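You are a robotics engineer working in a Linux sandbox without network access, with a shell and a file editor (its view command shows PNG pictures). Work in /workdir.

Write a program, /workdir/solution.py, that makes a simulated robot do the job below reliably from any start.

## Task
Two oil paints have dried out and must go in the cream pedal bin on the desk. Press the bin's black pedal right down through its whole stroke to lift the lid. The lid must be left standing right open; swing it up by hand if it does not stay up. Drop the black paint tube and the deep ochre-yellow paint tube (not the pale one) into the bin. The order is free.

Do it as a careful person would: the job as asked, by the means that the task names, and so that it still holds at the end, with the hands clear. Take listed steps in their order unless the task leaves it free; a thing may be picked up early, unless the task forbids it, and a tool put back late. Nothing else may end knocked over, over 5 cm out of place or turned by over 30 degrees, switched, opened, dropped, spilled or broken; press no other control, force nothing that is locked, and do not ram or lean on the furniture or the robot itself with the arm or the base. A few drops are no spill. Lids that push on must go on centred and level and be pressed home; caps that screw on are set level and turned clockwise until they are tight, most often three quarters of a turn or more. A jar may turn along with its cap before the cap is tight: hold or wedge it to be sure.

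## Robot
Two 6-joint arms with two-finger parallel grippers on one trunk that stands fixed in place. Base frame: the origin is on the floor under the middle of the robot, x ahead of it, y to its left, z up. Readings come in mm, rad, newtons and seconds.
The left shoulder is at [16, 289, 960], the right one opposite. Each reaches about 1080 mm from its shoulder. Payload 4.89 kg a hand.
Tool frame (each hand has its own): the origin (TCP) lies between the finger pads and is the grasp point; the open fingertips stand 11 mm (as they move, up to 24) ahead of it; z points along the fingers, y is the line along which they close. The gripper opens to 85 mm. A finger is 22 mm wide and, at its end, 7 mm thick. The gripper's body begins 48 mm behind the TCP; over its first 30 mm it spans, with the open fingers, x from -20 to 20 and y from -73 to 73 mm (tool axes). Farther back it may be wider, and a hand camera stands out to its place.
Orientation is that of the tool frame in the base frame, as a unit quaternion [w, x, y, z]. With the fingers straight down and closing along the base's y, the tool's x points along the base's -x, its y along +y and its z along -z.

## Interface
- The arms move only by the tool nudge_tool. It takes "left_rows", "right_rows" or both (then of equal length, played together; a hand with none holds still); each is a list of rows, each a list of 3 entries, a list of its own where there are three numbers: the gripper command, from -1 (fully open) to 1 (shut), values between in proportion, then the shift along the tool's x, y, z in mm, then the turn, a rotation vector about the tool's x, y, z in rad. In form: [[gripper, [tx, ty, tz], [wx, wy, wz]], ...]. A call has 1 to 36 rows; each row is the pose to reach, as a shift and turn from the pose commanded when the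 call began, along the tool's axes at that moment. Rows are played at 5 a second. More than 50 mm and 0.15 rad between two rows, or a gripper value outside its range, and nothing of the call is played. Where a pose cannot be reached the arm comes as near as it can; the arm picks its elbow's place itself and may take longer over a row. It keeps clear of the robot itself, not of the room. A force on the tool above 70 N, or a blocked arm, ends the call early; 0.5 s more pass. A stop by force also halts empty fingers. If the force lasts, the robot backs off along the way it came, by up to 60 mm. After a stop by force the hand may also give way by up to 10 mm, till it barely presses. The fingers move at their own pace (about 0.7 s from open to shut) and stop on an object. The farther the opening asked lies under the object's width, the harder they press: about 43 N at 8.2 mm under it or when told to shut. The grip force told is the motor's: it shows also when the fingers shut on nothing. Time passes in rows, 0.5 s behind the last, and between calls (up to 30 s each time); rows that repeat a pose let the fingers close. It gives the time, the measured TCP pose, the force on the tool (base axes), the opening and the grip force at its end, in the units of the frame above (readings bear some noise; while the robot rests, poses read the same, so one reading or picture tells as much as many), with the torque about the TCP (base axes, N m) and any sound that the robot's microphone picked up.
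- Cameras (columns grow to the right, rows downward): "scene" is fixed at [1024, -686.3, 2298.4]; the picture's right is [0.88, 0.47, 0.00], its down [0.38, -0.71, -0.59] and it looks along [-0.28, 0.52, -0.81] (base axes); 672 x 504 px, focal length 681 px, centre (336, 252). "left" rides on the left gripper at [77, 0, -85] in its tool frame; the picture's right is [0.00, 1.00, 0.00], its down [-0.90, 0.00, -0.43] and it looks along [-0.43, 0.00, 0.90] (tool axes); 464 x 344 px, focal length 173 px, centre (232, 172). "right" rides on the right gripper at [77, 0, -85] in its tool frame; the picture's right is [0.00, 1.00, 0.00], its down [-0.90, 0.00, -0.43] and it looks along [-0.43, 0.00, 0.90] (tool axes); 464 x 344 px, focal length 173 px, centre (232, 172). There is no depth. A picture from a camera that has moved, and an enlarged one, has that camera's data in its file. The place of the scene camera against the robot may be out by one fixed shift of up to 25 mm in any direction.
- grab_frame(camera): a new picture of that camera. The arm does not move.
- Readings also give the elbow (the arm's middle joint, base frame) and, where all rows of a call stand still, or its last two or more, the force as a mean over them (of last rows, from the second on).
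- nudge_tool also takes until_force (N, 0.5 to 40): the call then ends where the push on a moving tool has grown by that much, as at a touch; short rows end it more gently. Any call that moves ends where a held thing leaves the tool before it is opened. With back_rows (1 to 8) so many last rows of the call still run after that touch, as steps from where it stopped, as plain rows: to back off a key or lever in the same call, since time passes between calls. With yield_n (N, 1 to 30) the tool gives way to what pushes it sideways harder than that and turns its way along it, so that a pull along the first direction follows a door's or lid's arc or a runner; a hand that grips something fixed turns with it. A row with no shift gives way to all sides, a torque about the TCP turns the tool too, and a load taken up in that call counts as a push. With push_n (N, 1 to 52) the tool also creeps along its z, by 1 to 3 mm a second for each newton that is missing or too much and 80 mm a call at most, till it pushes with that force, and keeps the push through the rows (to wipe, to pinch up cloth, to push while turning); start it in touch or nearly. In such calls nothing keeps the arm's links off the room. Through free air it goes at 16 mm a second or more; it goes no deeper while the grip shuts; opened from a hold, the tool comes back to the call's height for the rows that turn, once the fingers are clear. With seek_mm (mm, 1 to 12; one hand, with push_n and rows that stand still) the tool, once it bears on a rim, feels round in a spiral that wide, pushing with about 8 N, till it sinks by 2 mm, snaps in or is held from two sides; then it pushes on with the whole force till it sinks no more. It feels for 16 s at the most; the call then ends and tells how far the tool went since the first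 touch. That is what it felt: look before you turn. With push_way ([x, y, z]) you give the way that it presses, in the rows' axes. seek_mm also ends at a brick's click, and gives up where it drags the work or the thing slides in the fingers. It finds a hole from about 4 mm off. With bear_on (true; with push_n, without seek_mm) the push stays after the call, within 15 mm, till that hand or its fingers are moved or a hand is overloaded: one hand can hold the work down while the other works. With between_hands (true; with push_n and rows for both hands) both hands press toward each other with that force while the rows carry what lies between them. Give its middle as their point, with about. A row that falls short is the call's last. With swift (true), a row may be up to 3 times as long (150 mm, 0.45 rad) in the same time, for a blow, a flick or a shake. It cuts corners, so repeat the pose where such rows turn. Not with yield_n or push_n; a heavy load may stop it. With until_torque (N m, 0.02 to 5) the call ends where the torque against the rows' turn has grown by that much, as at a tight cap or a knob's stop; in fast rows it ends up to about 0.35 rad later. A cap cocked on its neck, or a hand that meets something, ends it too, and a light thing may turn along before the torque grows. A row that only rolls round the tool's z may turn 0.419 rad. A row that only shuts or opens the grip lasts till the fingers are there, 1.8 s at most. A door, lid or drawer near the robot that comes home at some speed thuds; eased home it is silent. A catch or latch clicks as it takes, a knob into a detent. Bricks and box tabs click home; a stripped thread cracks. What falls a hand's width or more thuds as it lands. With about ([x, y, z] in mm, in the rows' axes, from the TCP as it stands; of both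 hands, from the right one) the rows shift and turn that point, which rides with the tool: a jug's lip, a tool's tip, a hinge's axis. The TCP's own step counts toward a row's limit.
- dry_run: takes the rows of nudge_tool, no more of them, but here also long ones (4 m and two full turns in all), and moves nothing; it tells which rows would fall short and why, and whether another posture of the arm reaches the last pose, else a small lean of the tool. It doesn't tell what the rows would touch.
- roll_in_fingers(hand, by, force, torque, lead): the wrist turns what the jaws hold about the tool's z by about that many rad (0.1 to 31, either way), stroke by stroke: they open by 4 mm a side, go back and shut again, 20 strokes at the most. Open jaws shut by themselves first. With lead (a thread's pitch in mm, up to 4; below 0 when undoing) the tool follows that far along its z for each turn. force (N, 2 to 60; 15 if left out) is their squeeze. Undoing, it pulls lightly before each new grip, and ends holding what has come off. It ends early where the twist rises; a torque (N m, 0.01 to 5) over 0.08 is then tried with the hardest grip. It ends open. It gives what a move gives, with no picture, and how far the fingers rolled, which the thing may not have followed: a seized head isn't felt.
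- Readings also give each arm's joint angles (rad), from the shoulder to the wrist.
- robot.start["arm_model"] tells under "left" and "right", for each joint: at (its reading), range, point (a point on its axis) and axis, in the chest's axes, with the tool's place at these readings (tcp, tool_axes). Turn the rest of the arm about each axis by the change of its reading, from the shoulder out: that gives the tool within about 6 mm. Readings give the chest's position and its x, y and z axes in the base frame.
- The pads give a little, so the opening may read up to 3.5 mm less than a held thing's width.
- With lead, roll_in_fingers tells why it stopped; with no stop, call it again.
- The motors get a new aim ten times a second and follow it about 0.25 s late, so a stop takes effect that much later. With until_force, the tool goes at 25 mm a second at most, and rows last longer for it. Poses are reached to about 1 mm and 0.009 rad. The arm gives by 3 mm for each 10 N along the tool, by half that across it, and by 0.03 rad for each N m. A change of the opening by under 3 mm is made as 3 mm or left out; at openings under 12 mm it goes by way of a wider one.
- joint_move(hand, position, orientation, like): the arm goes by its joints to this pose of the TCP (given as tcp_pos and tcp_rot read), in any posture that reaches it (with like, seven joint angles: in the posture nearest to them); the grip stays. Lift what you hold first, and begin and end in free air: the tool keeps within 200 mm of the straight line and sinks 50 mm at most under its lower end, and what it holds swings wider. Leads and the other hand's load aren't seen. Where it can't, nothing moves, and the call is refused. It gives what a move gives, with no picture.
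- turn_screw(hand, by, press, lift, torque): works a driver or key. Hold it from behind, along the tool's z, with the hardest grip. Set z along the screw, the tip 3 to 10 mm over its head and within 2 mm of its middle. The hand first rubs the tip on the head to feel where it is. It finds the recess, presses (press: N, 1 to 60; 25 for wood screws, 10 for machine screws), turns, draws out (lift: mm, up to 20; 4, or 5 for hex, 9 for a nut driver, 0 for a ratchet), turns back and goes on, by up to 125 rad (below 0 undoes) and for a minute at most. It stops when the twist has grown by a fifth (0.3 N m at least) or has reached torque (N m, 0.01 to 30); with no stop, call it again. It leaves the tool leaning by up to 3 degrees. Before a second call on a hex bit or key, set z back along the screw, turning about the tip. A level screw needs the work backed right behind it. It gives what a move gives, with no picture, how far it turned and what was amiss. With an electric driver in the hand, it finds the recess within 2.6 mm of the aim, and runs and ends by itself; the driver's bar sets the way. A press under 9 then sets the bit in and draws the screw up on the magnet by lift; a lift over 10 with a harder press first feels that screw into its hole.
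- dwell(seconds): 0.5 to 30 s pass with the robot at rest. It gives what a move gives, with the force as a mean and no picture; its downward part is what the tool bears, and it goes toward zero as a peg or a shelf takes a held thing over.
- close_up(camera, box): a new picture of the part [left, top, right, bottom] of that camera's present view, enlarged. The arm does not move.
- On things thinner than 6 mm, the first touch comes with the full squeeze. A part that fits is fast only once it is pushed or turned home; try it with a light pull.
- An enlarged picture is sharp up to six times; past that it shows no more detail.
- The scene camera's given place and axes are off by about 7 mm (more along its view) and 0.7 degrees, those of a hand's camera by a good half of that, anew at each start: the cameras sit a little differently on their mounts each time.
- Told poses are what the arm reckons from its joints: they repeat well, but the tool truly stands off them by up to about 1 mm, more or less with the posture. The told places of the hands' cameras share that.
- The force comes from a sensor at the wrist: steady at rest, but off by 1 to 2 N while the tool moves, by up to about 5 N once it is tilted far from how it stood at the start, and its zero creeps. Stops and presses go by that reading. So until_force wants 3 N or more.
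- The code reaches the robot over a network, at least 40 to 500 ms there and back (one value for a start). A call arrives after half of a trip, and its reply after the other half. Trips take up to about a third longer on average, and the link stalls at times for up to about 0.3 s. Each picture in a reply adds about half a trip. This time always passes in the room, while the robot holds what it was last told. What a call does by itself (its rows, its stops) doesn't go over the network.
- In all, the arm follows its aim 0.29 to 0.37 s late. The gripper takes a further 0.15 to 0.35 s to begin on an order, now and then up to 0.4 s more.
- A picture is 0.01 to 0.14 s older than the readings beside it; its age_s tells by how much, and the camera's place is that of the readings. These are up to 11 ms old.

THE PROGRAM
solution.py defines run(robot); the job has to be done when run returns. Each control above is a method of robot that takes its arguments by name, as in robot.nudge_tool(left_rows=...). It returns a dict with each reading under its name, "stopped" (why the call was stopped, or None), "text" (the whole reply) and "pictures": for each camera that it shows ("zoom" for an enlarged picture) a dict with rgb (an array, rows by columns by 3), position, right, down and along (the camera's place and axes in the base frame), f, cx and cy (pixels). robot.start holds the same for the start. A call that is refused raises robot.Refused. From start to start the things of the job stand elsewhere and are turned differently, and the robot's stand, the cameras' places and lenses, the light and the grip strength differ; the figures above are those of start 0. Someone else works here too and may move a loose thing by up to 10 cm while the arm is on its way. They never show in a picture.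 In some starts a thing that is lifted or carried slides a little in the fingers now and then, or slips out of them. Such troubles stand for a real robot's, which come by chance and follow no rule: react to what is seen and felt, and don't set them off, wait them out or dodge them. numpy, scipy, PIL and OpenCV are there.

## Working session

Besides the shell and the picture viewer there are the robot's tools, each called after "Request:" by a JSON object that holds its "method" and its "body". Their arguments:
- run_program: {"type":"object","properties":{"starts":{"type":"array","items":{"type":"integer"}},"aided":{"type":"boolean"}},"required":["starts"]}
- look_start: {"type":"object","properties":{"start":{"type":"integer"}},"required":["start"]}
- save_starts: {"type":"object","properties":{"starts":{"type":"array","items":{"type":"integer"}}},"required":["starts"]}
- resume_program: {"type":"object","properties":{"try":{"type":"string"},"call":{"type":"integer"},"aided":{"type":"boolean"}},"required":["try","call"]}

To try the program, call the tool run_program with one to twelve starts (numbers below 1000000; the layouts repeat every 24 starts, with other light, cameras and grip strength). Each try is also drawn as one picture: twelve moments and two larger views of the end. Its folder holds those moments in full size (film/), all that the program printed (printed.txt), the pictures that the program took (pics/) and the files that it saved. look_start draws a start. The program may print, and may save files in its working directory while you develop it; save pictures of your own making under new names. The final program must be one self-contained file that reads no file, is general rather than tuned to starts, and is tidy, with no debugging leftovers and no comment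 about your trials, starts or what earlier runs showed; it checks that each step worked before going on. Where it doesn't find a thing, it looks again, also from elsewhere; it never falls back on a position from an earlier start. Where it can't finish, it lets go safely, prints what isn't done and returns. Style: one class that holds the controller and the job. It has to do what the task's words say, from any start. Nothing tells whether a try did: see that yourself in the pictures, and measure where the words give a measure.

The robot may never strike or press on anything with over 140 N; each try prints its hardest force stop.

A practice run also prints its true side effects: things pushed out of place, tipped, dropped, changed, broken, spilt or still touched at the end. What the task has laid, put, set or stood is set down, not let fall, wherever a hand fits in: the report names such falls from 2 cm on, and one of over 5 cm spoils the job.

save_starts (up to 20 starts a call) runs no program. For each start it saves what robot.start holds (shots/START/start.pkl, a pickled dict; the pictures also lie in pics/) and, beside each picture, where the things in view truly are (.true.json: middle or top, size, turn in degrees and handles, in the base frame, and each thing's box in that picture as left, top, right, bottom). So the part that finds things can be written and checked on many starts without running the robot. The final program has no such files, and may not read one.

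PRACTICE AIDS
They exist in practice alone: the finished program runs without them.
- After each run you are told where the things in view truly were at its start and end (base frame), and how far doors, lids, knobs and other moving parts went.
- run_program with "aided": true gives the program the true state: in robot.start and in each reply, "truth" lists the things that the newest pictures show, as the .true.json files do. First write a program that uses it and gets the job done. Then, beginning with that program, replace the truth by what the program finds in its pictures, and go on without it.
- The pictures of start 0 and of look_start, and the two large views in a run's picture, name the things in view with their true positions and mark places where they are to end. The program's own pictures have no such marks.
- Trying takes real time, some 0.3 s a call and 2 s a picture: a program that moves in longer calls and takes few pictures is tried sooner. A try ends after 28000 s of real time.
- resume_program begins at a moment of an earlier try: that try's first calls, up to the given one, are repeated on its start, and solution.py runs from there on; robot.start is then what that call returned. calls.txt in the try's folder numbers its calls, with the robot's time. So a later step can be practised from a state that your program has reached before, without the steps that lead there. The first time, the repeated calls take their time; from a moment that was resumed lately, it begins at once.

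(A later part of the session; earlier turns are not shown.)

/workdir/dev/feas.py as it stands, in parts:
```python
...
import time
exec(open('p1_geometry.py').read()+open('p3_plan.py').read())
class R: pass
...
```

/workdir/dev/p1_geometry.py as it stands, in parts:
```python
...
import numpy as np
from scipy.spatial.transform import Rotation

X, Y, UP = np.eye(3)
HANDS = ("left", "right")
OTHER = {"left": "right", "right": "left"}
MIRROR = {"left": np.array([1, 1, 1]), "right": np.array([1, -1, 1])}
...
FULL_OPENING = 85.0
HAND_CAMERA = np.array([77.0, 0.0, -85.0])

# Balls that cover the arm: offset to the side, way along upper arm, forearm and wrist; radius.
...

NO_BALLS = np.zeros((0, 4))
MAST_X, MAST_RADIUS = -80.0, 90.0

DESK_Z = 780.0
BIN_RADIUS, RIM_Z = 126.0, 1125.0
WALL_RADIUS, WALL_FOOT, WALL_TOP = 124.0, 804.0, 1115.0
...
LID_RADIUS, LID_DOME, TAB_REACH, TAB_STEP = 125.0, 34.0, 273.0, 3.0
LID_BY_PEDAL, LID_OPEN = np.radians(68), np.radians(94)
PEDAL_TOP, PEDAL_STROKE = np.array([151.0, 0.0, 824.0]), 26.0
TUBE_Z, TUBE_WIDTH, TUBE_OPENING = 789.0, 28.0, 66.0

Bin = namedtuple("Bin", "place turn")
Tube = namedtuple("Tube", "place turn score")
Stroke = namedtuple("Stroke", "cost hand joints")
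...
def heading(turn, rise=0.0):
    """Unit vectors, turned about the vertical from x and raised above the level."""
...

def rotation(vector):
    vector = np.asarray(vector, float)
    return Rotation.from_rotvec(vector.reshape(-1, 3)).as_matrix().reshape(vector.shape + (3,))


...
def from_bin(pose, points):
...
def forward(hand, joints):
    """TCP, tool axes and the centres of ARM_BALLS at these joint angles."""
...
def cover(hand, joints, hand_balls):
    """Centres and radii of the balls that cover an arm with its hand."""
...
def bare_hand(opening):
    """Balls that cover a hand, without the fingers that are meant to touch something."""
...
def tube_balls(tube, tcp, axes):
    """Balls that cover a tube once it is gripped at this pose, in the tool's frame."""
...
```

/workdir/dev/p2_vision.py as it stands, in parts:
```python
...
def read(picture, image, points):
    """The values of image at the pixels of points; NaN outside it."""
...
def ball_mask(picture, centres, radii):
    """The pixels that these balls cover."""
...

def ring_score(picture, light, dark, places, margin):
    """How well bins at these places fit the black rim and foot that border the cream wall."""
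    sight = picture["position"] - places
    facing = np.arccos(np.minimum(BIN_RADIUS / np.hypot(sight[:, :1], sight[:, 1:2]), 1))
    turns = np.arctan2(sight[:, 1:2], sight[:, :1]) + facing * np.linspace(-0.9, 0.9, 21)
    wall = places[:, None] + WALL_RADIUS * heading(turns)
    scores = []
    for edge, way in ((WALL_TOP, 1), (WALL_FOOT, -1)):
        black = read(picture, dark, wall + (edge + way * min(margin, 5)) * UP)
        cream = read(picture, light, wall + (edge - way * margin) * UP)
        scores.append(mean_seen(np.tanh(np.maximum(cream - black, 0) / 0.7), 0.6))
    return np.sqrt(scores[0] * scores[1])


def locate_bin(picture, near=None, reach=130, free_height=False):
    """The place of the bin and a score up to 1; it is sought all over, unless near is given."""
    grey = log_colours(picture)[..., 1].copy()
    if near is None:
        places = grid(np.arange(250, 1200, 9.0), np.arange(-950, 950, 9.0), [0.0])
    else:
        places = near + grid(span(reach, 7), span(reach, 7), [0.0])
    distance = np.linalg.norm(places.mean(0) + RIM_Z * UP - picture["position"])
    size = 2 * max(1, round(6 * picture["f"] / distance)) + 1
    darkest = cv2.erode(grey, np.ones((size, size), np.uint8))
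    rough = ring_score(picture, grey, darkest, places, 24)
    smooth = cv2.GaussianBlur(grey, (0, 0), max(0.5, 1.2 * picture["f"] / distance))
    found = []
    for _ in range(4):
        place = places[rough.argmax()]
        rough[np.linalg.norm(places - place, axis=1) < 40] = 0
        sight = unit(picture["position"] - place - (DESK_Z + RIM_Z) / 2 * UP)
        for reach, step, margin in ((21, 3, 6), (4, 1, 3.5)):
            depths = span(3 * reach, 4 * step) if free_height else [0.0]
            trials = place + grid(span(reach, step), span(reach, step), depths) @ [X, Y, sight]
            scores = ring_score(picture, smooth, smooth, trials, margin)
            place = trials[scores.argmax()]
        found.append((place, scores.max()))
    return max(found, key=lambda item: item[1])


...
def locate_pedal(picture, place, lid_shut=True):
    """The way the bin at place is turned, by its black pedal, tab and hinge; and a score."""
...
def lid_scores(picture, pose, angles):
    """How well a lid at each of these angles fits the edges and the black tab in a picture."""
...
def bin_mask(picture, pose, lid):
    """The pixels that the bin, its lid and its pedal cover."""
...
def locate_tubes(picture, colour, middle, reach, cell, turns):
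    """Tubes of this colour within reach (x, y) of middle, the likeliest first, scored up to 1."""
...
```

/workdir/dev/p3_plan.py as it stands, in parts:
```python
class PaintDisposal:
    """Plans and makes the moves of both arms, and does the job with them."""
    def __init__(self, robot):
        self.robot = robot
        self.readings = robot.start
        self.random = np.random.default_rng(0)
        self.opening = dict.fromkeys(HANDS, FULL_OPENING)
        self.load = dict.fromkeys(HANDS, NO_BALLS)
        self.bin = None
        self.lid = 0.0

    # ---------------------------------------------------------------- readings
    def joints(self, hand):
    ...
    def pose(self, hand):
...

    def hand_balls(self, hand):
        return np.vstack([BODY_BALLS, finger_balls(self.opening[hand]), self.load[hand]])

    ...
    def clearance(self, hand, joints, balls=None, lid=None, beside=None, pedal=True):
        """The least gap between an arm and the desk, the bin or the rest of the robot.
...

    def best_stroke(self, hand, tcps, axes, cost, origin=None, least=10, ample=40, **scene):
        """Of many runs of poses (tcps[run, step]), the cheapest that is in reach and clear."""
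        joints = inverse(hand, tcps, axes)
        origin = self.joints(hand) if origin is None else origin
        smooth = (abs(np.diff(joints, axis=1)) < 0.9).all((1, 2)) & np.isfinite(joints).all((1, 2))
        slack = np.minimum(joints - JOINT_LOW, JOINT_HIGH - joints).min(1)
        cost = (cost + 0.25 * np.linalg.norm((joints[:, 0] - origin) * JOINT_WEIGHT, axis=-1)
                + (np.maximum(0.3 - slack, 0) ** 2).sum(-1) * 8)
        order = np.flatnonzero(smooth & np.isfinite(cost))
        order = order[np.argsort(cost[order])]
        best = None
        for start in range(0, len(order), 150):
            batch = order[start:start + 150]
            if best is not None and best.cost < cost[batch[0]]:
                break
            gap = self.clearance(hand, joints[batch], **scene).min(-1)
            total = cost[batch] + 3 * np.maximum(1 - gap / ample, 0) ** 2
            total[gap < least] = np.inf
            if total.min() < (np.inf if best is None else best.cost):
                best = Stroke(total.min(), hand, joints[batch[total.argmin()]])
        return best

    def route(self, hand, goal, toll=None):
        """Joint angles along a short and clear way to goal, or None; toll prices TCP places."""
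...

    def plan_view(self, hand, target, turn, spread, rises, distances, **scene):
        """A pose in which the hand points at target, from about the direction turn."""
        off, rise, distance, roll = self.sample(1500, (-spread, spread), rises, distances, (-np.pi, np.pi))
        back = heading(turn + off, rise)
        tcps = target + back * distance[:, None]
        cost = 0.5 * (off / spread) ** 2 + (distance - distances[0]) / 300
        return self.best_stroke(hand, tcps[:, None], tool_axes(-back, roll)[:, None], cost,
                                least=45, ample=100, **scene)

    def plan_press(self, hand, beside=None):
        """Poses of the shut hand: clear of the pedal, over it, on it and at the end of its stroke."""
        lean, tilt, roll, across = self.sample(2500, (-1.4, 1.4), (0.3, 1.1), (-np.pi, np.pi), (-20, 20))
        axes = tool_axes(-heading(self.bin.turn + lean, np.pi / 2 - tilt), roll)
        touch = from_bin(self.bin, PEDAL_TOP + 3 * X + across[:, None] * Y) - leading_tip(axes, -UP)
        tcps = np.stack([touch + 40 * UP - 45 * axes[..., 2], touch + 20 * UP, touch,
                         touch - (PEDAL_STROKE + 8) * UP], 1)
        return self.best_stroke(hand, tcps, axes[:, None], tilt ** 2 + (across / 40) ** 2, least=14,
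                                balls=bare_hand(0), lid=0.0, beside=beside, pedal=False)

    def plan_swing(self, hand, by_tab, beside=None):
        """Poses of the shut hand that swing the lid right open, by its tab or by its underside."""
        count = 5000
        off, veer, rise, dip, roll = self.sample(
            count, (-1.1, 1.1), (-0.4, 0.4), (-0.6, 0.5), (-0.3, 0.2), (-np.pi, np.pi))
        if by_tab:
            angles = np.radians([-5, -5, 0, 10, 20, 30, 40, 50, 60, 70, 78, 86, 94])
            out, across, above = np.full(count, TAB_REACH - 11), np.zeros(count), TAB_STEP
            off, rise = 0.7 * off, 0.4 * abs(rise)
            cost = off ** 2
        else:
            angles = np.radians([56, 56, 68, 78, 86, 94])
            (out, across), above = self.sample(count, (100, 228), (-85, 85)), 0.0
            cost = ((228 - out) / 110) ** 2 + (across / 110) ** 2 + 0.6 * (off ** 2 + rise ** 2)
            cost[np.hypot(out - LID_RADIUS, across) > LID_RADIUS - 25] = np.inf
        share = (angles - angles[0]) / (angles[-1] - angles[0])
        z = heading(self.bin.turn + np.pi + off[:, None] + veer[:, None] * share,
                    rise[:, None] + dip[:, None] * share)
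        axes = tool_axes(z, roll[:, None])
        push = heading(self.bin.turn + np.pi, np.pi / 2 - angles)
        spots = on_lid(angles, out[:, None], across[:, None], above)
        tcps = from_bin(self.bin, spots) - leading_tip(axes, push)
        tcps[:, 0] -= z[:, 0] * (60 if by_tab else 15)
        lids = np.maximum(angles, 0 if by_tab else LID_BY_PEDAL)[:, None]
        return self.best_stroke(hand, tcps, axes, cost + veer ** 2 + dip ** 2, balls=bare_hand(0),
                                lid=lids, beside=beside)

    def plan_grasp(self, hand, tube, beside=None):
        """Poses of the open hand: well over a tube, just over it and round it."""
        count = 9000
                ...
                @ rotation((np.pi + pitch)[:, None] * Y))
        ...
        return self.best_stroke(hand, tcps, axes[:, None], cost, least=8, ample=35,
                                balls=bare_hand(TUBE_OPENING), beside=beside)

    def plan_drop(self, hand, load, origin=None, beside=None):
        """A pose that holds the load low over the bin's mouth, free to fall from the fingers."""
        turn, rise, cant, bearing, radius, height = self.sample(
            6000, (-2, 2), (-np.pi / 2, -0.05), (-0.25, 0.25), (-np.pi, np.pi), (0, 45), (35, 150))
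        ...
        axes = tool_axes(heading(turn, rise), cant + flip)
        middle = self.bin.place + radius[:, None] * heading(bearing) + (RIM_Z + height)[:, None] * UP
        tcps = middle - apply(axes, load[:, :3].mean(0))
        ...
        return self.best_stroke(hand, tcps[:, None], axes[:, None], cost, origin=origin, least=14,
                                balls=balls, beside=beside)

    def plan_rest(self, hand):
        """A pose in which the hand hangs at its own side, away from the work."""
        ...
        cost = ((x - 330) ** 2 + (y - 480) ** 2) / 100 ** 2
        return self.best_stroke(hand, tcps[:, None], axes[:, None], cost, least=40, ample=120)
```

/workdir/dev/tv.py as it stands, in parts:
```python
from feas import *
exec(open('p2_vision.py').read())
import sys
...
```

View /workdir/dev/v.png

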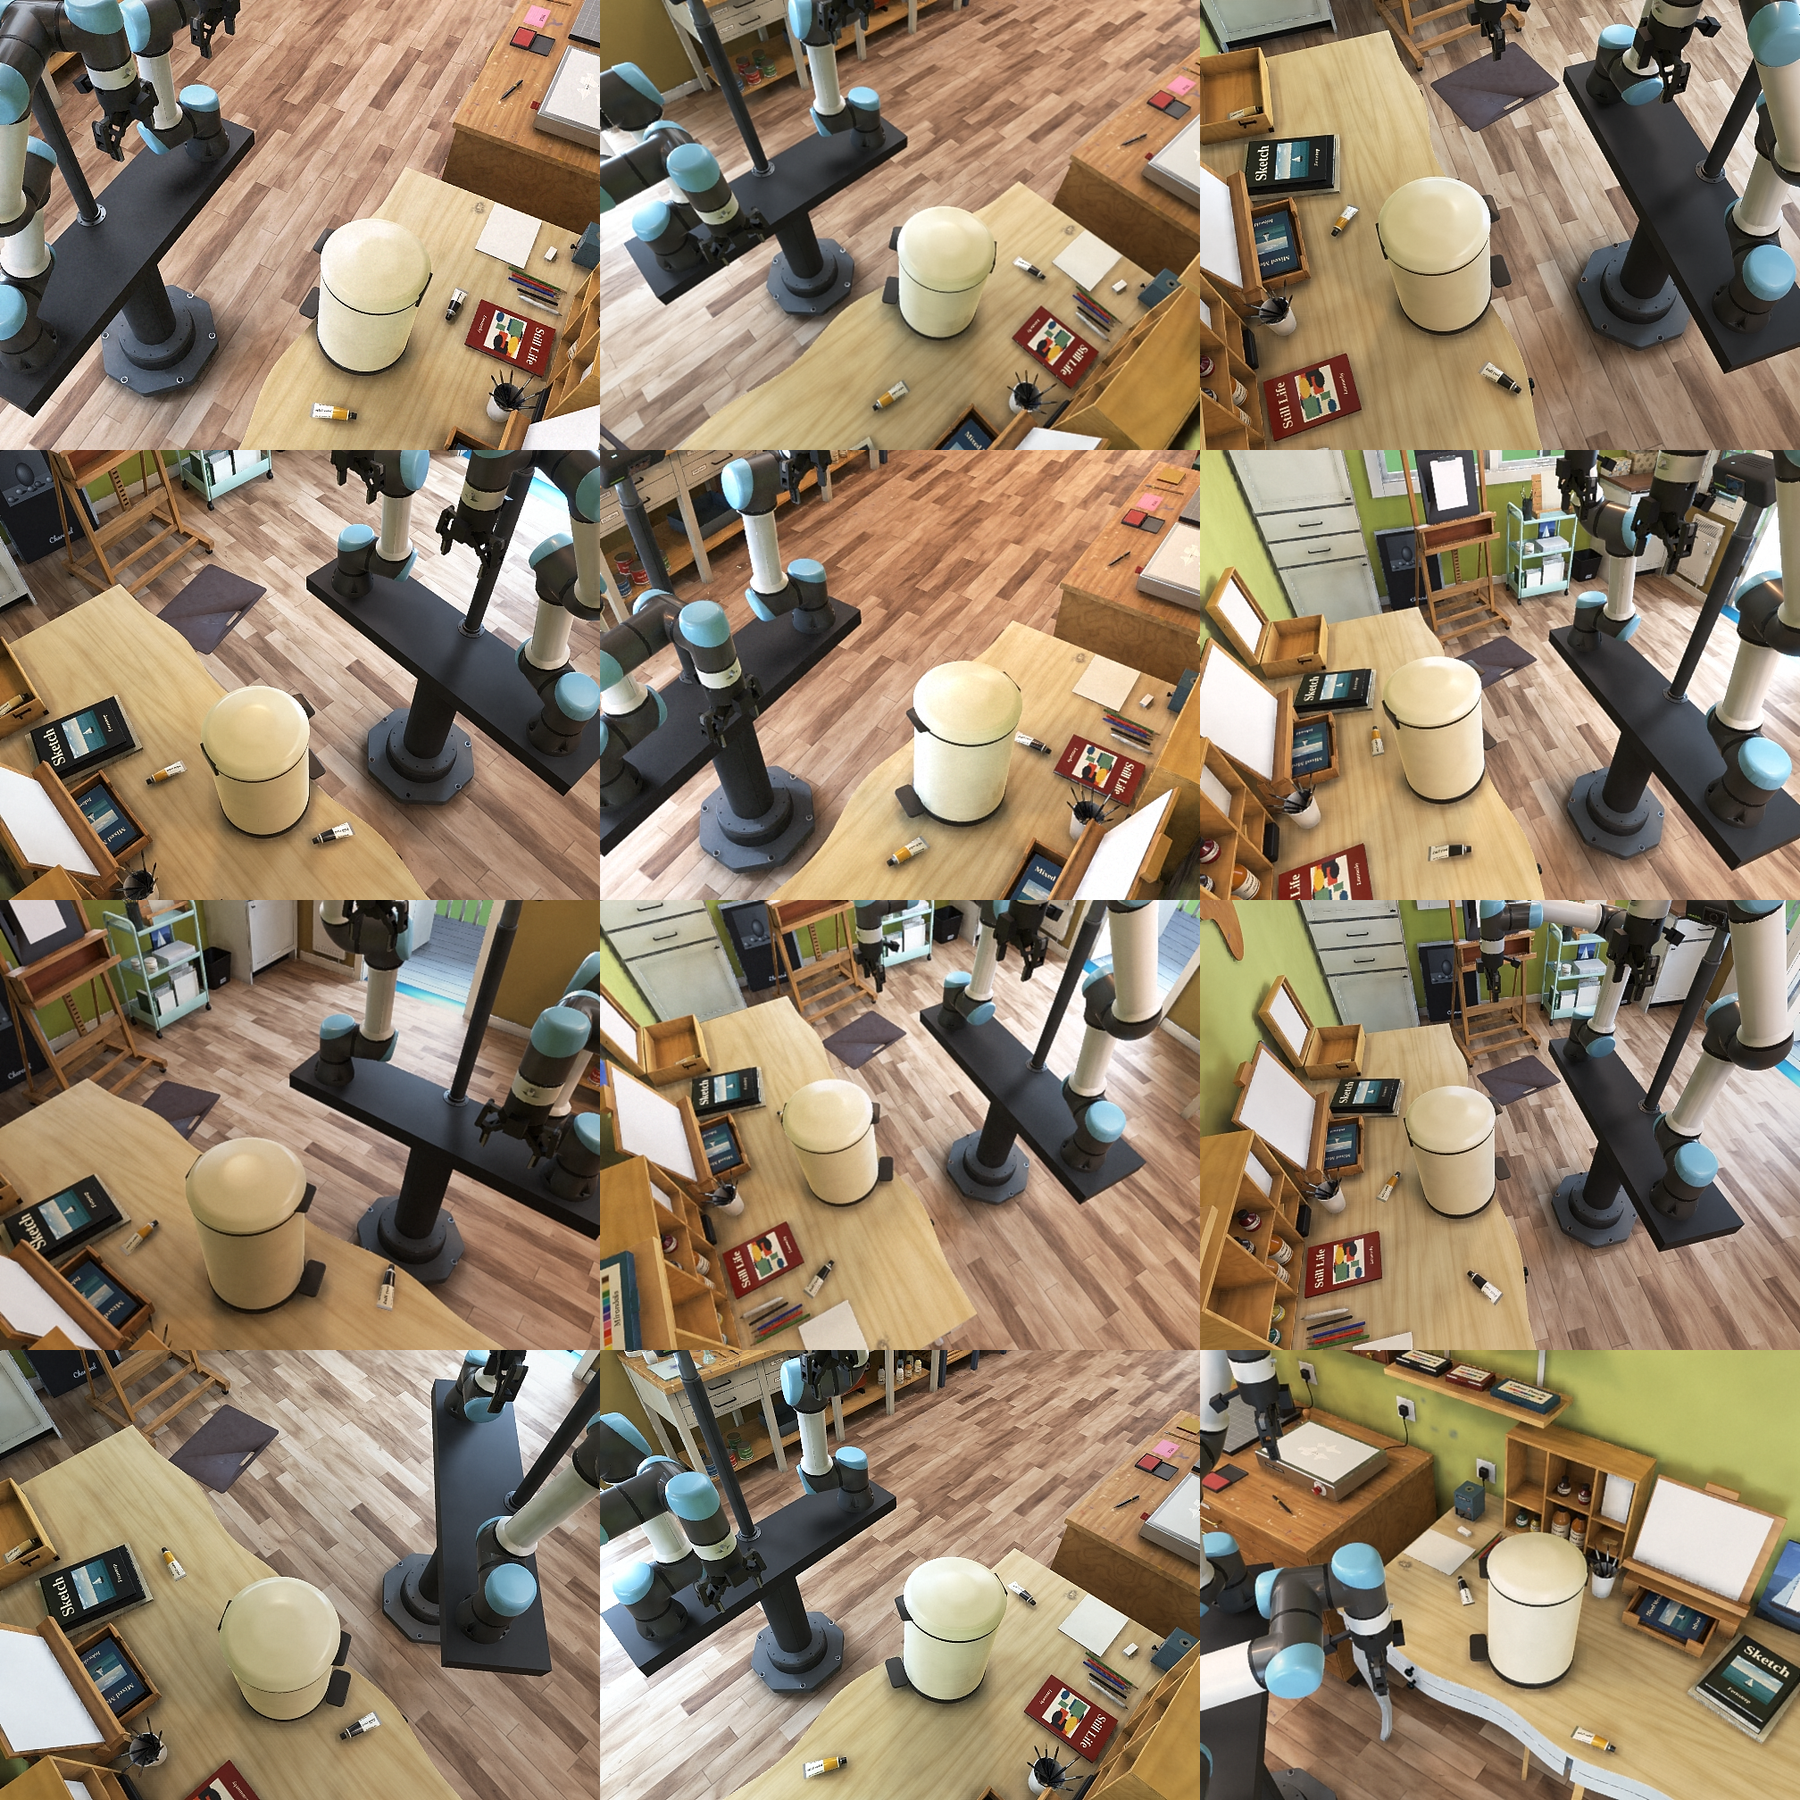

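View /workdir/dev/v2.png

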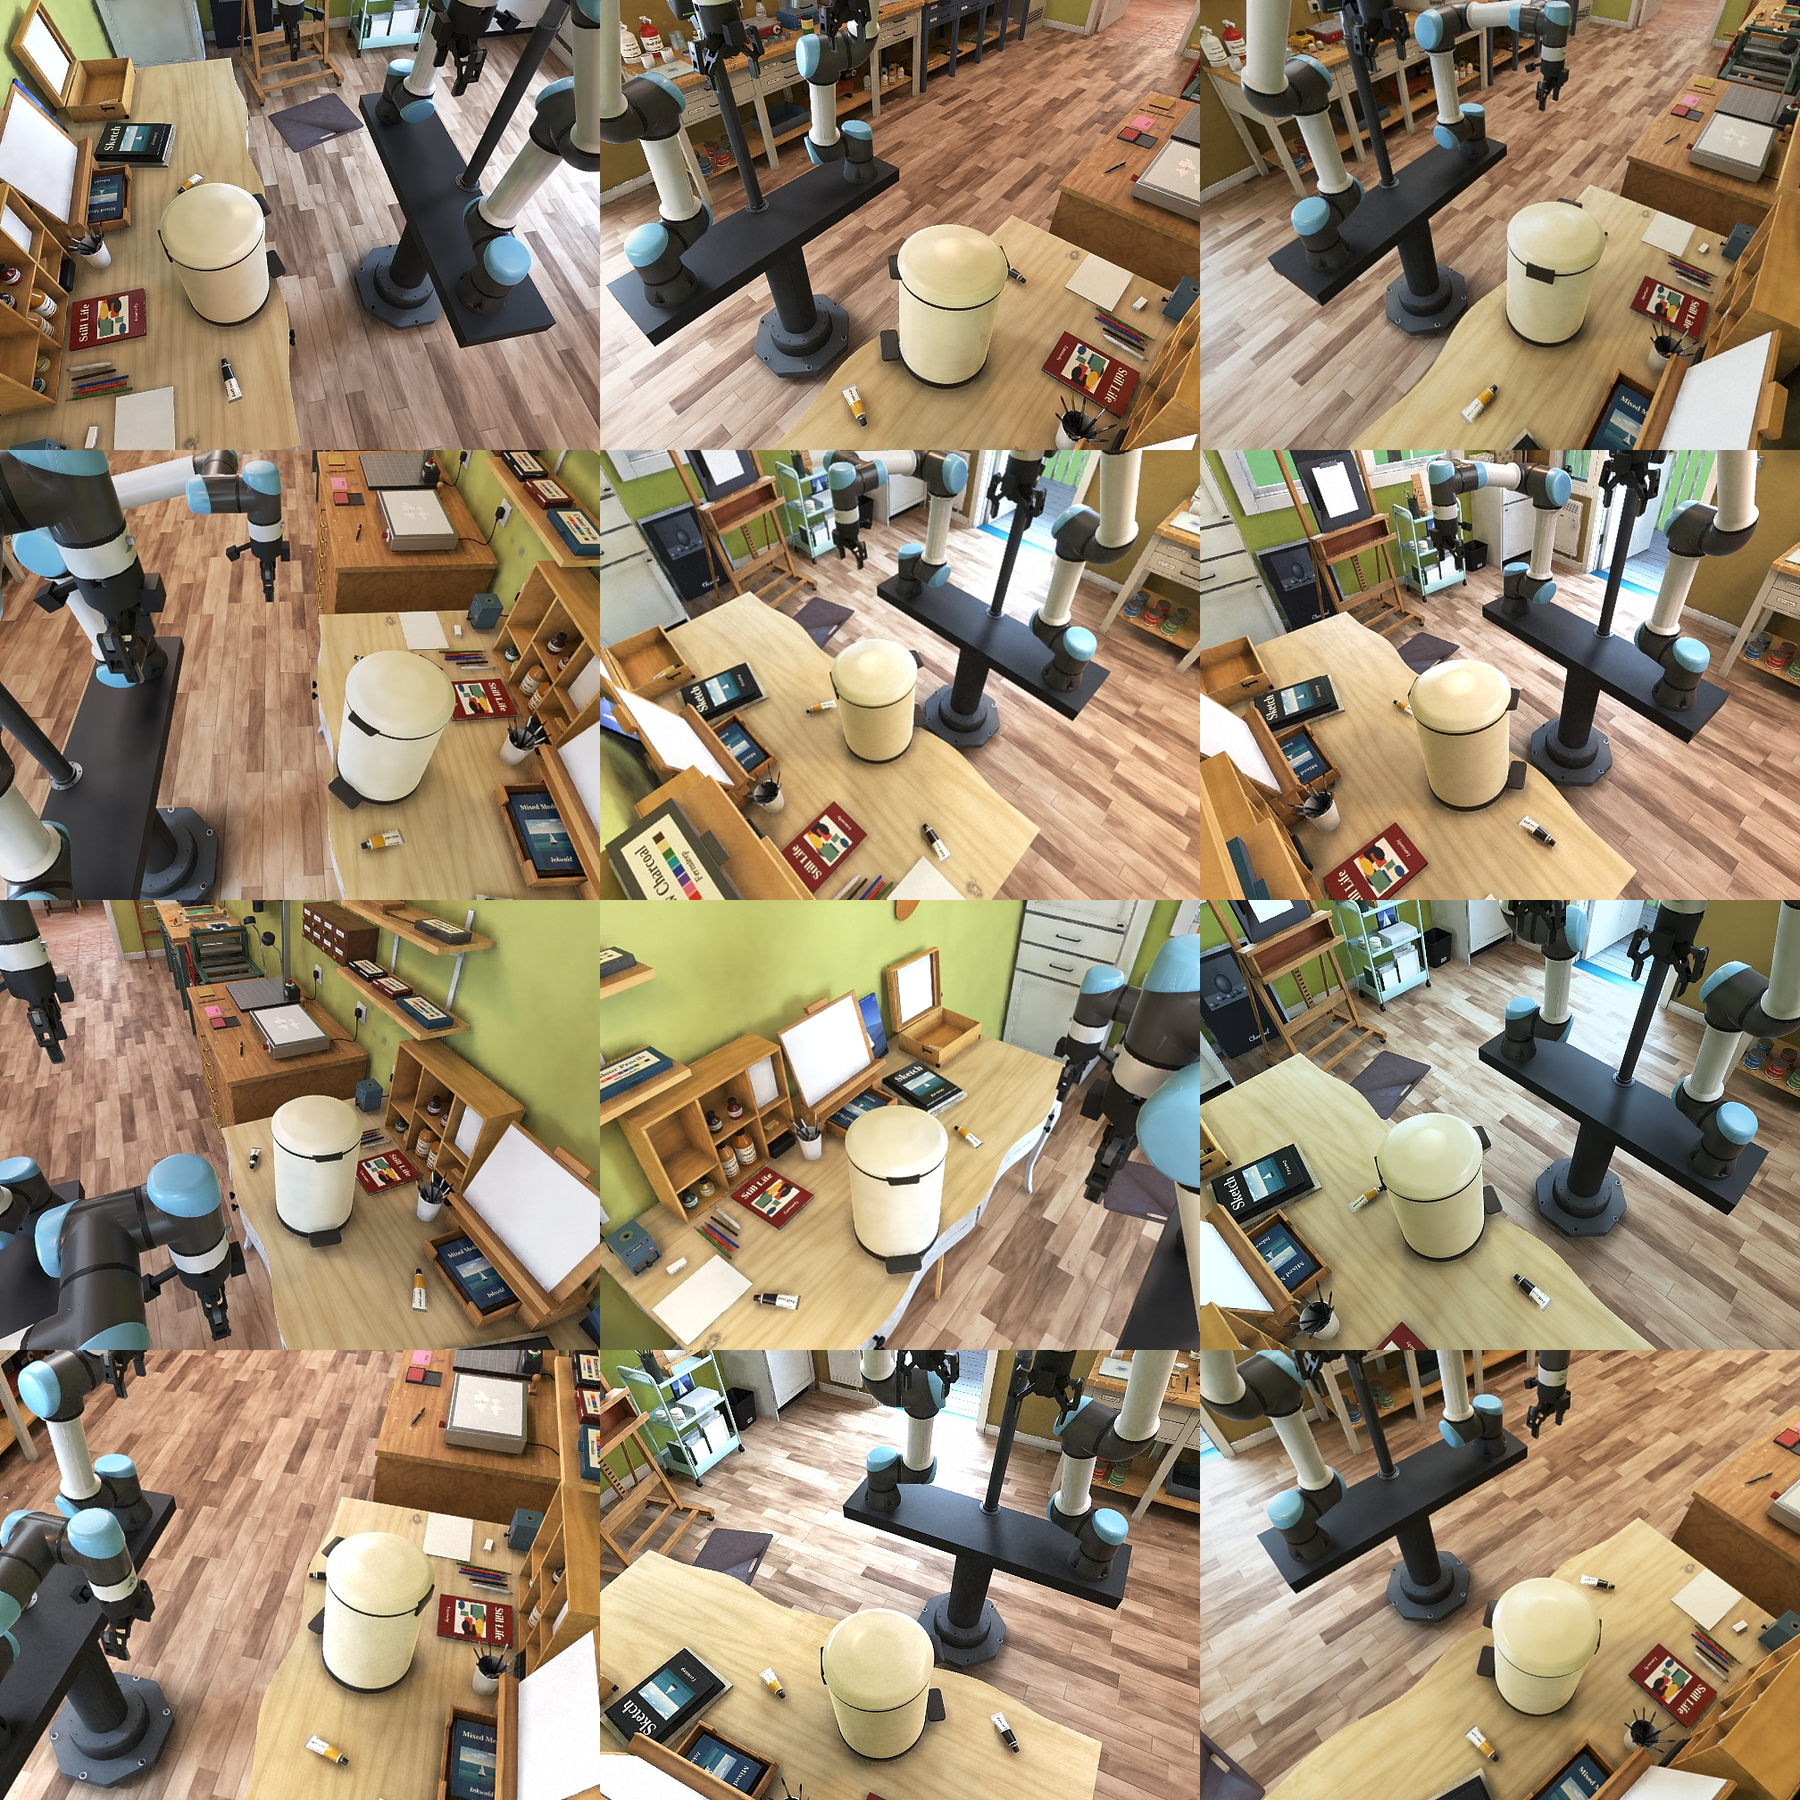

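```bash
cd /workdir/dev; python3 - <<'EOF'
import re
s=open('p1_geometry.py').read()
s=s.replace("from scipy.spatial.transform import Rotation\n","from scipy.spatial.transform import Rotation, Slerp\n")
s=s.replace("HAND_CAMERA = np.array([77.0, 0.0, -85.0])\n","ROW_SHIFT, ROW_TURN, CALL_ROWS, CALL_TURN = 45.0, 0.115, 36, 2.1\n")
s=s.replace('OTHER = {"left"','COLOURS = ("black", "ochre")\nOTHER = {"left"')
s=s.replace('''def rotation(vector):''','''def bearing(v):
    return np.arctan2(v[1], v[0])


def wrap(angle):
    return (angle + np.pi) % (2 * np.pi) - np.pi


def level_distance(a, b):
    return np.linalg.norm((a - b)[..., :2], axis=-1)


def cheapest(strokes):
    return min(filter(None, strokes), key=lambda stroke: stroke.cost, default=None)


def require(outcome, trouble):
    """Hands on an outcome, or breaks off the present step if there is none."""
    if outcome is None or (np.isscalar(outcome) and not outcome):
        raise RuntimeError(trouble)
    return outcome


def rotation(vector):''')
open('p1_geometry.py','w').write(s)

s=open('p2_vision.py').read()
s=s.replace('''def ring_score(picture, light, dark, places, margin):
    """How well bins at these places fit the black rim and foot that border the cream wall."""''','''def ring_score(picture, light, dark, places, margin, edges):
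    """How well bins at these places fit the black rings that border the cream wall."""''')
s=s.replace('''    for edge, way in ((WALL_TOP, 1), (WALL_FOOT, -1)):
''','''    for edge in edges:
        way = 1 if edge == WALL_TOP else -1
''')
s=s.replace("return np.sqrt(scores[0] * scores[1])","return np.prod(scores, 0) ** (1 / len(edges))")
s=s.replace("def locate_bin(picture, near=None, reach=130, free_height=False):","def locate_bin(picture, near=None, reach=130, edges=(WALL_FOOT, WALL_TOP), free_height=False):")
s=s.replace("np.linalg.norm(places.mean(0) + RIM_Z * UP - picture[\"position\"])","np.linalg.norm(places.mean(0) + np.mean(edges) * UP - picture[\"position\"])")
s=s.replace("darkest, places, 24)","darkest, places, 24, edges)").replace("smooth, trials, margin)","smooth, trials, margin, edges)")
open('p2_vision.py','w').write(s)

s=open('p3_plan.py').read()
s=s.replace('''        self.bin = None
        self.lid = 0.0
''','''        self.rest = {}
        self.grasp = None
        self.scene_shift = np.zeros(3)
        self.bin = None
        self.lid = 0.0
        self.pedal_pressed = False
''')
s=s.replace('''        origin = self.joints(hand) if origin is None else origin
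        smooth''','''        origin = self.joints(hand) if origin is None else origin
        beside = [self.rest[OTHER[hand]]] if beside is None else beside
        smooth''')
s=s.replace("origin=None, least=10, ample=40, **scene):","origin=None, least=10, ample=40, beside=None, **scene):")
s=s.replace('''        """Of many runs of poses (tcps[run, step]), the cheapest that is in reach and clear."""''','''        """Of many runs of poses (tcps[run, step]), the cheapest that is in reach and clear.

        The other arm is taken to be at rest, unless beside lists its postures.
        """''')
s=s.replace("self.clearance(hand, joints[batch], **scene)","self.clearance(hand, joints[batch], beside=beside, **scene)")
s=s.replace("def plan_view(self, hand, target, turn, spread, rises, distances, **scene):","def plan_view(self, hand, target, turn, spread, rises, distances):")
s=s.replace("least=45, ample=100, **scene)","least=45, ample=100)")
s=s.replace("def plan_press(self, hand, beside=None):","def plan_press(self, hand):").replace("lid=0.0, beside=beside, pedal=False)","lid=0.0, pedal=False)")
s=s.replace("def plan_grasp(self, hand, tube, beside=None):","def plan_grasp(self, hand, tube):").replace("balls=bare_hand(TUBE_OPENING), beside=beside)","balls=bare_hand(TUBE_OPENING))")
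s=s.replace("origin=None, beside=None):\n        \"\"\"A pose that holds","origin=None):\n        \"\"\"A pose that holds").replace("balls=balls, beside=beside)","balls=balls)")
s=s.replace("turn, rise, cant, bearing, radius","turn, rise, cant, side, radius").replace("heading(bearing)","heading(side)")
s=s.replace("cost, least=40, ample=120)","cost, least=40, ample=120,\n                                beside=[])")
s=s.replace("""        tcps[:, 0] -= z[:, 0] * (60 if by_tab else 15)
""","""        tcps[:, 0] -= z[:, 0] * (60 if by_tab else 15)
        tcps[:, -1] += LID_OVERRUN * push[-1]
""")
open('p3_plan.py','w').write(s)
s=open('p1_geometry.py').read()
s=s.replace("LID_BY_PEDAL, LID_OPEN = np.radians(68), np.radians(94)","LID_BY_PEDAL, LID_OPEN, LID_OVERRUN = np.radians(68), np.radians(94), 7.0")
open('p1_geometry.py','w').write(s)
EOF
cat > p4_move.py <<'EOF'

    # ---------------------------------------------------------------- moving

    def nudge(self, hand, shifts, turns, **options):
        """Plays rows in the tool's axes, and tells whether they ran to their end."""
        grip = 1 - 2 * self.opening[hand] / FULL_OPENING
        rows = [[grip, shift.tolist(), turn.tolist()] for shift, turn in zip(shifts, turns)]
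        self.readings = self.robot.nudge_tool(**{hand + "_rows": rows}, **options)
        return not self.readings["stopped"]

    def grip(self, hand, opening):
        if opening != self.opening[hand]:
            self.opening[hand] = opening
            self.nudge(hand, np.zeros((2, 3)), np.zeros((2, 3)))

    def shift(self, hand, way, step, **options):
        """Moves a hand on from its last aim, along way in base axes, by step a row."""
        count = min(int(np.ceil(np.linalg.norm(way) / step)), CALL_ROWS)
        shifts = np.linspace(0, 1, count + 1)[1:, None] * (way @ self.pose(hand)[1])
        return self.nudge(hand, shifts, np.zeros_like(shifts), **options)

    def play(self, hand, postures, pace=1.0, **options):
        """Leads the tool through the poses of these postures, starting and ending gently."""
        tcps, axes, _ = forward(hand, np.vstack([self.joints(hand), postures]))
        turns = Rotation.from_matrix(axes)
        steps = np.maximum(np.linalg.norm(np.diff(tcps, axis=0), axis=1) / ROW_SHIFT,
                           (turns[:-1].inv() * turns[1:]).magnitude() / ROW_TURN)
        way = np.concatenate([[0], np.cumsum(steps + 1e-6)])
        speeds = np.concatenate([[0.5], np.ones(int(way[-1] / pace)), [0.5]])
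        marks = np.minimum(way[-1] * np.cumsum(speeds) / speeds.sum(), way[-1])
        tcps = np.column_stack([np.interp(marks, way, column) for column in tcps.T])
        turns = Slerp(way, turns)(marks)
        while len(tcps):
            tcp, axes = self.pose(hand)
            vectors = (Rotation.from_matrix(axes.T) * turns).as_rotvec()
            fitting = np.cumprod(np.linalg.norm(vectors, axis=1) < CALL_TURN).sum()
            count = np.clip(fitting, 1, CALL_ROWS)
            if not self.nudge(hand, (tcps[:count] - tcp) @ axes, vectors[:count], **options):
                return False
            tcps = tcps[count:]
            turns = turns[count:] if len(tcps) else None
        return True

    def follow(self, hand, postures, pace=1.0):
        """Plays a path through free air, and checks that the hand arrives."""
        require(self.play(hand, postures, pace), f"the {hand} arm was stopped: {self.readings['stopped']}")
        miss = np.linalg.norm(self.pose(hand)[0] - forward(hand, postures[-1])[0])
        require(miss < 15, f"the {hand} arm fell short")

    def travel(self, hand, goal, pace=1.0, toll=None):
        if abs(self.joints(hand) - goal).max() > 0.01:
            self.follow(hand, require(self.route(hand, goal, toll), f"no clear way for the {hand} arm"), pace)

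    def park(self, hand):
        if abs(self.joints(hand) - self.rest[hand]).max() > 0.05:
            self.travel(hand, self.rest[hand])

    def begin(self, stroke, opening):
        """Takes the other arm to its rest, and this one to the first pose of a stroke."""
        self.park(OTHER[stroke.hand])
        self.opening[stroke.hand] = opening
        self.travel(stroke.hand, stroke.joints[0])
        return stroke.hand

    # ---------------------------------------------------------------- looking

    def look(self, camera):
        """A new picture, with a mask of the pixels that the robot hides."""
        picture = dict(self.robot.grab_frame(camera=camera)["pictures"][camera])
        for key in ("position", "right", "down", "along"):
            picture[key] = np.array(picture[key], float)
        if camera == "scene":
            picture["position"] += self.scene_shift
        picture["hidden"] = np.zeros(picture["rgb"].shape[:2], bool)
        for hand in HANDS:
            balls = np.vstack([self.hand_balls(hand), PALM_BALLS])
            centres, radii = cover(hand, self.joints(hand), balls)
            picture["hidden"] |= ball_mask(picture, centres, radii + (0 if hand == camera else 8))
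        return picture

    def view(self, target, turn, spread, rises, distances, hands=HANDS):
        """Points whichever hand does it best at target, and gives that hand, or None."""
        stroke = cheapest(self.plan_view(hand, target, turn, spread, rises, distances) for hand in hands)
        return stroke and self.begin(stroke, FULL_OPENING)

    def sight_bin(self):
        """Finds the bin roughly, from wherever the cameras are."""
        for camera in ("scene",) + HANDS:
            picture = self.look(camera)
            place, fit = locate_bin(picture, free_height=camera == "scene")
            if fit > BIN_SEEN:
                turn, fit = locate_pedal(picture, place, self.lid == 0)
                self.bin = Bin(place * [1, 1, 0], turn if fit > PEDAL_SEEN else bearing(-place))
                self.rest = {hand: require(self.plan_rest(hand), "no room to rest an arm").joints[0]
                             for hand in HANDS}
                return
        raise RuntimeError("the bin is not in sight")

    def survey_bin(self):
        """Measures the place and turn of the bin and the angle of its lid with a hand's camera."""
        for aside in (0, 0.8, -0.8):
            turn = self.bin.turn + aside
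            hand = self.view(self.bin.place + 60 * heading(turn) + 980 * UP, turn, 0.8, (0.45, 0.85), (370, 500))
            if hand:
                picture = self.look(hand)
                place, fit = locate_bin(picture, self.bin.place)
                turn, pedal_fit = locate_pedal(picture, place, self.lid == 0)
                if fit > BIN_SEEN and pedal_fit > PEDAL_SEEN:
                    self.bin = Bin(place, turn)
                    self.lid = self.read_lid(picture, self.align_scene())
                    return
        self.bin = None
        raise RuntimeError("the bin's pedal is not in sight")

    def align_scene(self):
        """Corrects the scene camera's place by the bin just measured, and gives its picture."""
        picture = self.look("scene")
        place, fit = locate_bin(picture, self.bin.place, reach=60, free_height=True)
        if fit > BIN_SEEN:
            self.scene_shift += self.bin.place - place
            picture["position"] += self.bin.place - place
        return picture

    def read_lid(self, *pictures):
        angles = np.radians(np.arange(0, 97))
        angle = angles[sum(lid_scores(picture, self.bin, angles) for picture in pictures).argmax()]
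        return angle if angle > 0.15 else 0.0

    def spot_tubes(self, camera, colour, middle, reach, least):
        """Tubes of a colour that a camera now sees on the desk, the likeliest first."""
        picture = self.look(camera)
        picture["hidden"] |= bin_mask(picture, self.bin, self.lid)
        cell, count = (4, 24) if max(reach) > 150 else (2, 48)
        turns = np.linspace(0, 2 * np.pi, count, endpoint=False)
        return [tube for tube in locate_tubes(picture, colour, middle, reach, cell, turns) if tube.score > least]

    def find_tube(self, colour):
        """Seeks a tube with the scene camera and then with the hands', all round the bin."""
        hints = self.spot_tubes("scene", colour, 700 * X, (450, 900), TUBE_HINTED)
        ahead = bearing(self.bin.place)
        around = [self.bin.place + distance * heading(ahead + side * turn)
                  for distance, turn in ((300, 1.4), (280, 0.7), (560, 1.6)) for side in (1, -1)]
        for place in [tube.place for tube in hints] + around:
            target = np.append(place[:2], TUBE_Z)
            hand = self.view(target, bearing(-place), 1.2, (0.7, 1.4), (260, 400))
            tubes = hand and self.spot_tubes(hand, colour, target, (300, 300), TUBE_SEEN)
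            if tubes:
                return tubes[0]
        return None
EOF
cat > p5_job.py <<'EOF'

    # ---------------------------------------------------------------- opening the bin

    def choose_hands(self):
        """The hand for the pedal and the hand for the lid; the same one if no pair can reach."""
        presses = [stroke for stroke in map(self.plan_press, HANDS) if stroke]
        require(len(presses) > 0, "the pedal is out of reach")
        pairs = [(press, self.plan_swing(OTHER[press.hand], False, press.joints[[0, -1]])) for press in presses]
        if not any(swing for _, swing in pairs):
            tab = cheapest(self.plan_swing(hand, True) for hand in HANDS)
            pairs = [(cheapest(presses), require(tab, "the lid is out of reach"))]
        return min((pair for pair in pairs if pair[1]), key=lambda pair: pair[0].cost + pair[1].cost)

    def check_pedal(self, hand):
        """Takes the bin's place from close by, and checks that it has not been moved."""
        picture = self.look(hand)
        place, fit = locate_bin(picture, self.bin.place, edges=(WALL_FOOT,))
        turn, pedal_fit = locate_pedal(picture, place, False)
        require(fit > BIN_SEEN and pedal_fit > PEDAL_SEEN, "the pedal is not under the hand")
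        before, self.bin = self.bin, Bin(place, turn)
        moved = from_bin(self.bin, PEDAL_TOP) - from_bin(before, PEDAL_TOP)
        require(np.linalg.norm(moved) < 20, "the bin has been moved")
        return moved

    def press_pedal(self, press):
        """Feels for the pedal, presses it until it meets its stop, and holds it there."""
        hand = self.begin(press, 0.0)
        moved = self.check_pedal(hand)
        tcps, axes, _ = forward(hand, press.joints)
        require(self.shift(hand, tcps[1] + moved - self.pose(hand)[0], 20), "the hand was stopped over the pedal")
        idle = self.force(hand)[2]
        touched = not self.shift(hand, -32 * UP, 3, until_force=4)
        top = self.pose(hand)[0][2]
        require(touched and abs(top - tcps[2, 2]) < 10, "the pedal was not felt")
        self.shift(hand, (3 - PEDAL_STROKE) * UP, 4)
        push = self.force(hand)[2] - idle
        for _ in range(12):
            self.shift(hand, -2 * UP, 2)
            before, push = push, self.force(hand)[2] - idle
            if push - before > 4 or push > 42:
                break
        require(top - self.pose(hand)[0][2] > PEDAL_STROKE - 4, "the pedal did not go right down")
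        self.lid = LID_BY_PEDAL
        self.pedal_pressed = True

    def release_pedal(self, press):
        self.shift(press.hand, (PEDAL_STROKE + 14) * UP, 3)
        self.follow(press.hand, press.joints[:1])

    def push_lid(self, swing):
        """Swings the lid up to its stop, from the first pose of the stroke, and leaves it."""
        hand = swing.hand
        self.play(hand, swing.joints[1:], 0.3, until_force=8)
        self.lid = LID_OPEN
        self.shift(hand, 60 * heading(self.bin.turn), 15)

    def open_bin(self):
        """Lifts the lid with the pedal and swings it on by hand till it stands."""
        if self.bin is None:
            self.sight_bin()
        self.survey_bin()
        if self.pedal_pressed and self.lid > LID_STANDING:
            return
        press, swing = self.choose_hands()
        self.press_pedal(press)
        if swing.hand != press.hand:
            swing = self.plan_swing(swing.hand, False, [self.joints(press.hand)])
        if swing and swing.hand != press.hand:
            self.opening[swing.hand] = 0.0
            self.travel(swing.hand, swing.joints[0])
            self.push_lid(swing)
            self.park(swing.hand)
            self.release_pedal(press)
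        else:
            self.release_pedal(press)
            self.lid = 0.0
            swing = require(cheapest(self.plan_swing(hand, True) for hand in HANDS), "the lid is out of reach")
            self.begin(swing, 0.0)
            self.push_lid(swing)
        self.survey_bin()
        require(self.lid > LID_STANDING, "the lid did not stay up")

    # ---------------------------------------------------------------- the tubes

    def holds(self, hand):
        return self.opening[hand] == 0 and 8 < self.readings[hand + "_opening"] < 45

    def choose_grasp(self, tube):
        """The best grasp of a tube among those from which the hand can take it to the bin."""
        options = []
        for grasp in filter(None, (self.plan_grasp(hand, tube) for hand in HANDS)):
            load = tube_balls(tube, *forward(grasp.hand, grasp.joints[-1])[:2])
            drop = self.plan_drop(grasp.hand, load, grasp.joints[0])
            if drop:
                options.append(grasp._replace(cost=grasp.cost + drop.cost / 2))
        return require(cheapest(options), "the tube is out of reach")

    def pick_up(self, colour):
        tube = require(self.find_tube(colour), f"the {colour} tube is not in sight")
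        for _ in range(4):
            hand = self.begin(self.choose_grasp(tube), TUBE_OPENING)
            tubes = self.spot_tubes(hand, colour, tube.place, (130, 130), TUBE_SEEN)
            require(len(tubes) > 0, f"the {colour} tube is not under the hand")
            before, tube = tube, tubes[0]
            if level_distance(tube.place, before.place) < 25:
                break
        grasp = require(self.plan_grasp(hand, tube), "the tube is out of reach")
        self.travel(hand, grasp.joints[1])
        self.play(hand, grasp.joints[2:], 0.15, until_force=6)
        short = self.pose(hand)[0][2] - forward(hand, grasp.joints[2])[0][2]
        require(short < 6, f"the fingers met something beside the {colour} tube")
        self.grip(hand, 0.0)
        require(self.holds(hand), f"the fingers missed the {colour} tube")
        self.load[hand], self.grasp = tube_balls(tube, *self.pose(hand)), grasp
        self.follow(hand, grasp.joints[1::-1], 0.5)

    def drop_in(self):
        """Carries the held tube to the bin, keeping it over the desk, and lets it fall in."""
        hand = self.grasp.hand
        start = self.pose(hand)[0]
        across = heading(bearing(self.bin.place - start) + np.pi / 2)
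        drop = require(self.plan_drop(hand, self.load[hand]), "the bin's mouth is out of reach")
        self.travel(hand, drop.joints[0], 0.7, lambda tcps: ((tcps - start) @ across / 80) ** 2)
        require(self.holds(hand), "the tube has slipped from the fingers")
        self.grip(hand, TUBE_OPENING)
        self.load[hand], self.grasp = NO_BALLS, None
        self.look(hand)

    def discard(self, colour):
        if self.grasp is None:
            self.pick_up(colour)
        self.drop_in()

    # ---------------------------------------------------------------- the whole job

    def recover(self):
        """Lifts a hand that is low over the desk, and opens one that has lost its tube."""
        if self.grasp and not self.holds(self.grasp.hand):
            self.load[self.grasp.hand], self.grasp = NO_BALLS, None
        for hand in HANDS:
            tcp, axes = self.pose(hand)
            if tcp[2] < DESK_Z + 80:
                if not len(self.load[hand]) and self.holds(hand):
                    self.grip(hand, TUBE_OPENING)
                self.shift(hand, 60 * UP - 20 * axes[:, 2], 8)

    def attempt(self, step, *arguments):
        for _ in range(4):
            try:
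                step(*arguments)
                return True
            except (RuntimeError, self.robot.Refused) as trouble:
                print(f"Trying again: {trouble}.")
                self.recover()
        return False

    def run(self):
        if self.attempt(self.open_bin):
            for colour in COLOURS:
                self.attempt(self.discard, colour)
        for hand in HANDS:
            self.attempt(self.park, hand)
        self.look("scene")


def run(robot):
    PaintDisposal(robot).run()
EOF
python3 - <<'EOF'
s=open('/workdir/dev/p3_plan.py').read()
s=s.replace('''    def hand_balls(self, hand):''','''    def force(self, hand):
        return np.array(self.readings[hand + "_wrist_force"])

    def hand_balls(self, hand):''')
open('/workdir/dev/p3_plan.py','w').write(s)
s=open('/workdir/dev/p1_geometry.py').read()
s=s.replace('''
NO_BALLS = np''','''PALM_BALLS = np.array([[0, y, -62, 26] for y in (-25, 0, 25)], float)
NO_BALLS = np''')
s=s.replace('''
Bin = namedtuple''','''LID_STANDING = np.radians(86)

# The least scores at which things count as seen.
BIN_SEEN, PEDAL_SEEN, TUBE_HINTED, TUBE_SEEN = 0.25, 0.2, 0.22, 0.4

Bin = namedtuple''')
open('/workdir/dev/p1_geometry.py','w').write(s)
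EOF
cat > build.sh <<'EOF'
#!/bin/bash
cd /workdir/dev
cat p1_geometry.py p2_vision.py p3_plan.py p4_move.py p5_job.py > sol.py
if [ "$1" = debug ]; then cat sol.py dbg.py > ../solution.py; elif [ "$1" = final ]; then cp sol.py ../solution.py; fi
python3 -m pyflakes sol.py 2>/dev/null || python3 -m py_compile sol.py
EOF
chmod +x build.sh; ./build.sh; grep -n "Fz\|F \[" /workdir/runs/004_start0/printed.txt | head -20; head -c 1500 /workdir/runs/004_start0/calls.txt
```

```text
1:go left [652.  49. 838.] err [ 0.1  0.  -0.7] F [-3.1, 1.6, 10.2] stop None t 14.5 [] 8.2
3:go left [652.  49. 835.] err [ 0.   0.2 -0.2] F [-1.1, 2.5, 10.5] stop None t 16.0 [] 7.0
5:go left [652.  49. 832.] err [ 0.2  0.3 -0.4] F [-0.4, 2.4, 9.0] stop None t 17.5 [] 7.8
7:go left [652.  49. 829.] err [ 0.3  0.3 -0.6] F [-0.1, 2.3, 8.0] stop None t 18.9 [] 7.9
9:go left [652.  49. 826.] err [ 0.3 -0.1 -0.8] F [2.4, 3.1, 6.3] stop None t 20.4 [] 8.0
11:go left [652.  49. 823.] err [ 0.1  0.1 -0.1] F [3.1, 0.3, 5.4] stop None t 22.0 [] 8.1
13:go left [652.  49. 820.] err [ 0.1 -0.2  0.9] F [2.0, 3.0, 7.2] stop None t 23.5 [] 8.2
15:go left [652.  49. 817.] err [0.  0.1 3.8] F [1.5, 1.7, 13.7] stop None t 24.9 [] 9.6
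17:go left [652.  49. 814.] err [-0.1  0.   6.6] F [-0.6, 3.9, 27.6] stop None t 26.4 [] 8.2
19:go left [652.  49. 811.] err [-0.2 -0.2  9.5] F [-3.8, 7.3, 47.4] stop None t 27.8 [] 7.7
21:go left [652.  49. 871.] err [  0.7   0.8 -21.2] F [0.0, 1.2, 3.6] stop None t 32.2 [] 19.0
1 0.1 s close_up
2 0.5 s close_up
3 3.5 s nudge_tool
4 5.9 s nudge_tool
5 6.1 s close_up
6 8.7 s nudge_tool
7 10.2 s nudge_tool
8 11.6 s nudge_tool
9 13.1 s nudge_tool
10 14.5 s nudge_tool
11 16.0 s nudge_tool
12 17.5 s nudge_tool
13 18.9 s nudge_tool
14 20.4 s nudge_tool
15 22.0 s nudge_tool
16 23.5 s nudge_tool
17 24.9 s nudge_tool
18 26.4 s nudge_tool
19 27.8 s nudge_tool
20 28.1 s close_up
21 28.4 s grab_frame
22 28.7 s grab_frame
23 32.2 s nudge_tool
24 34.0 s dwell
```

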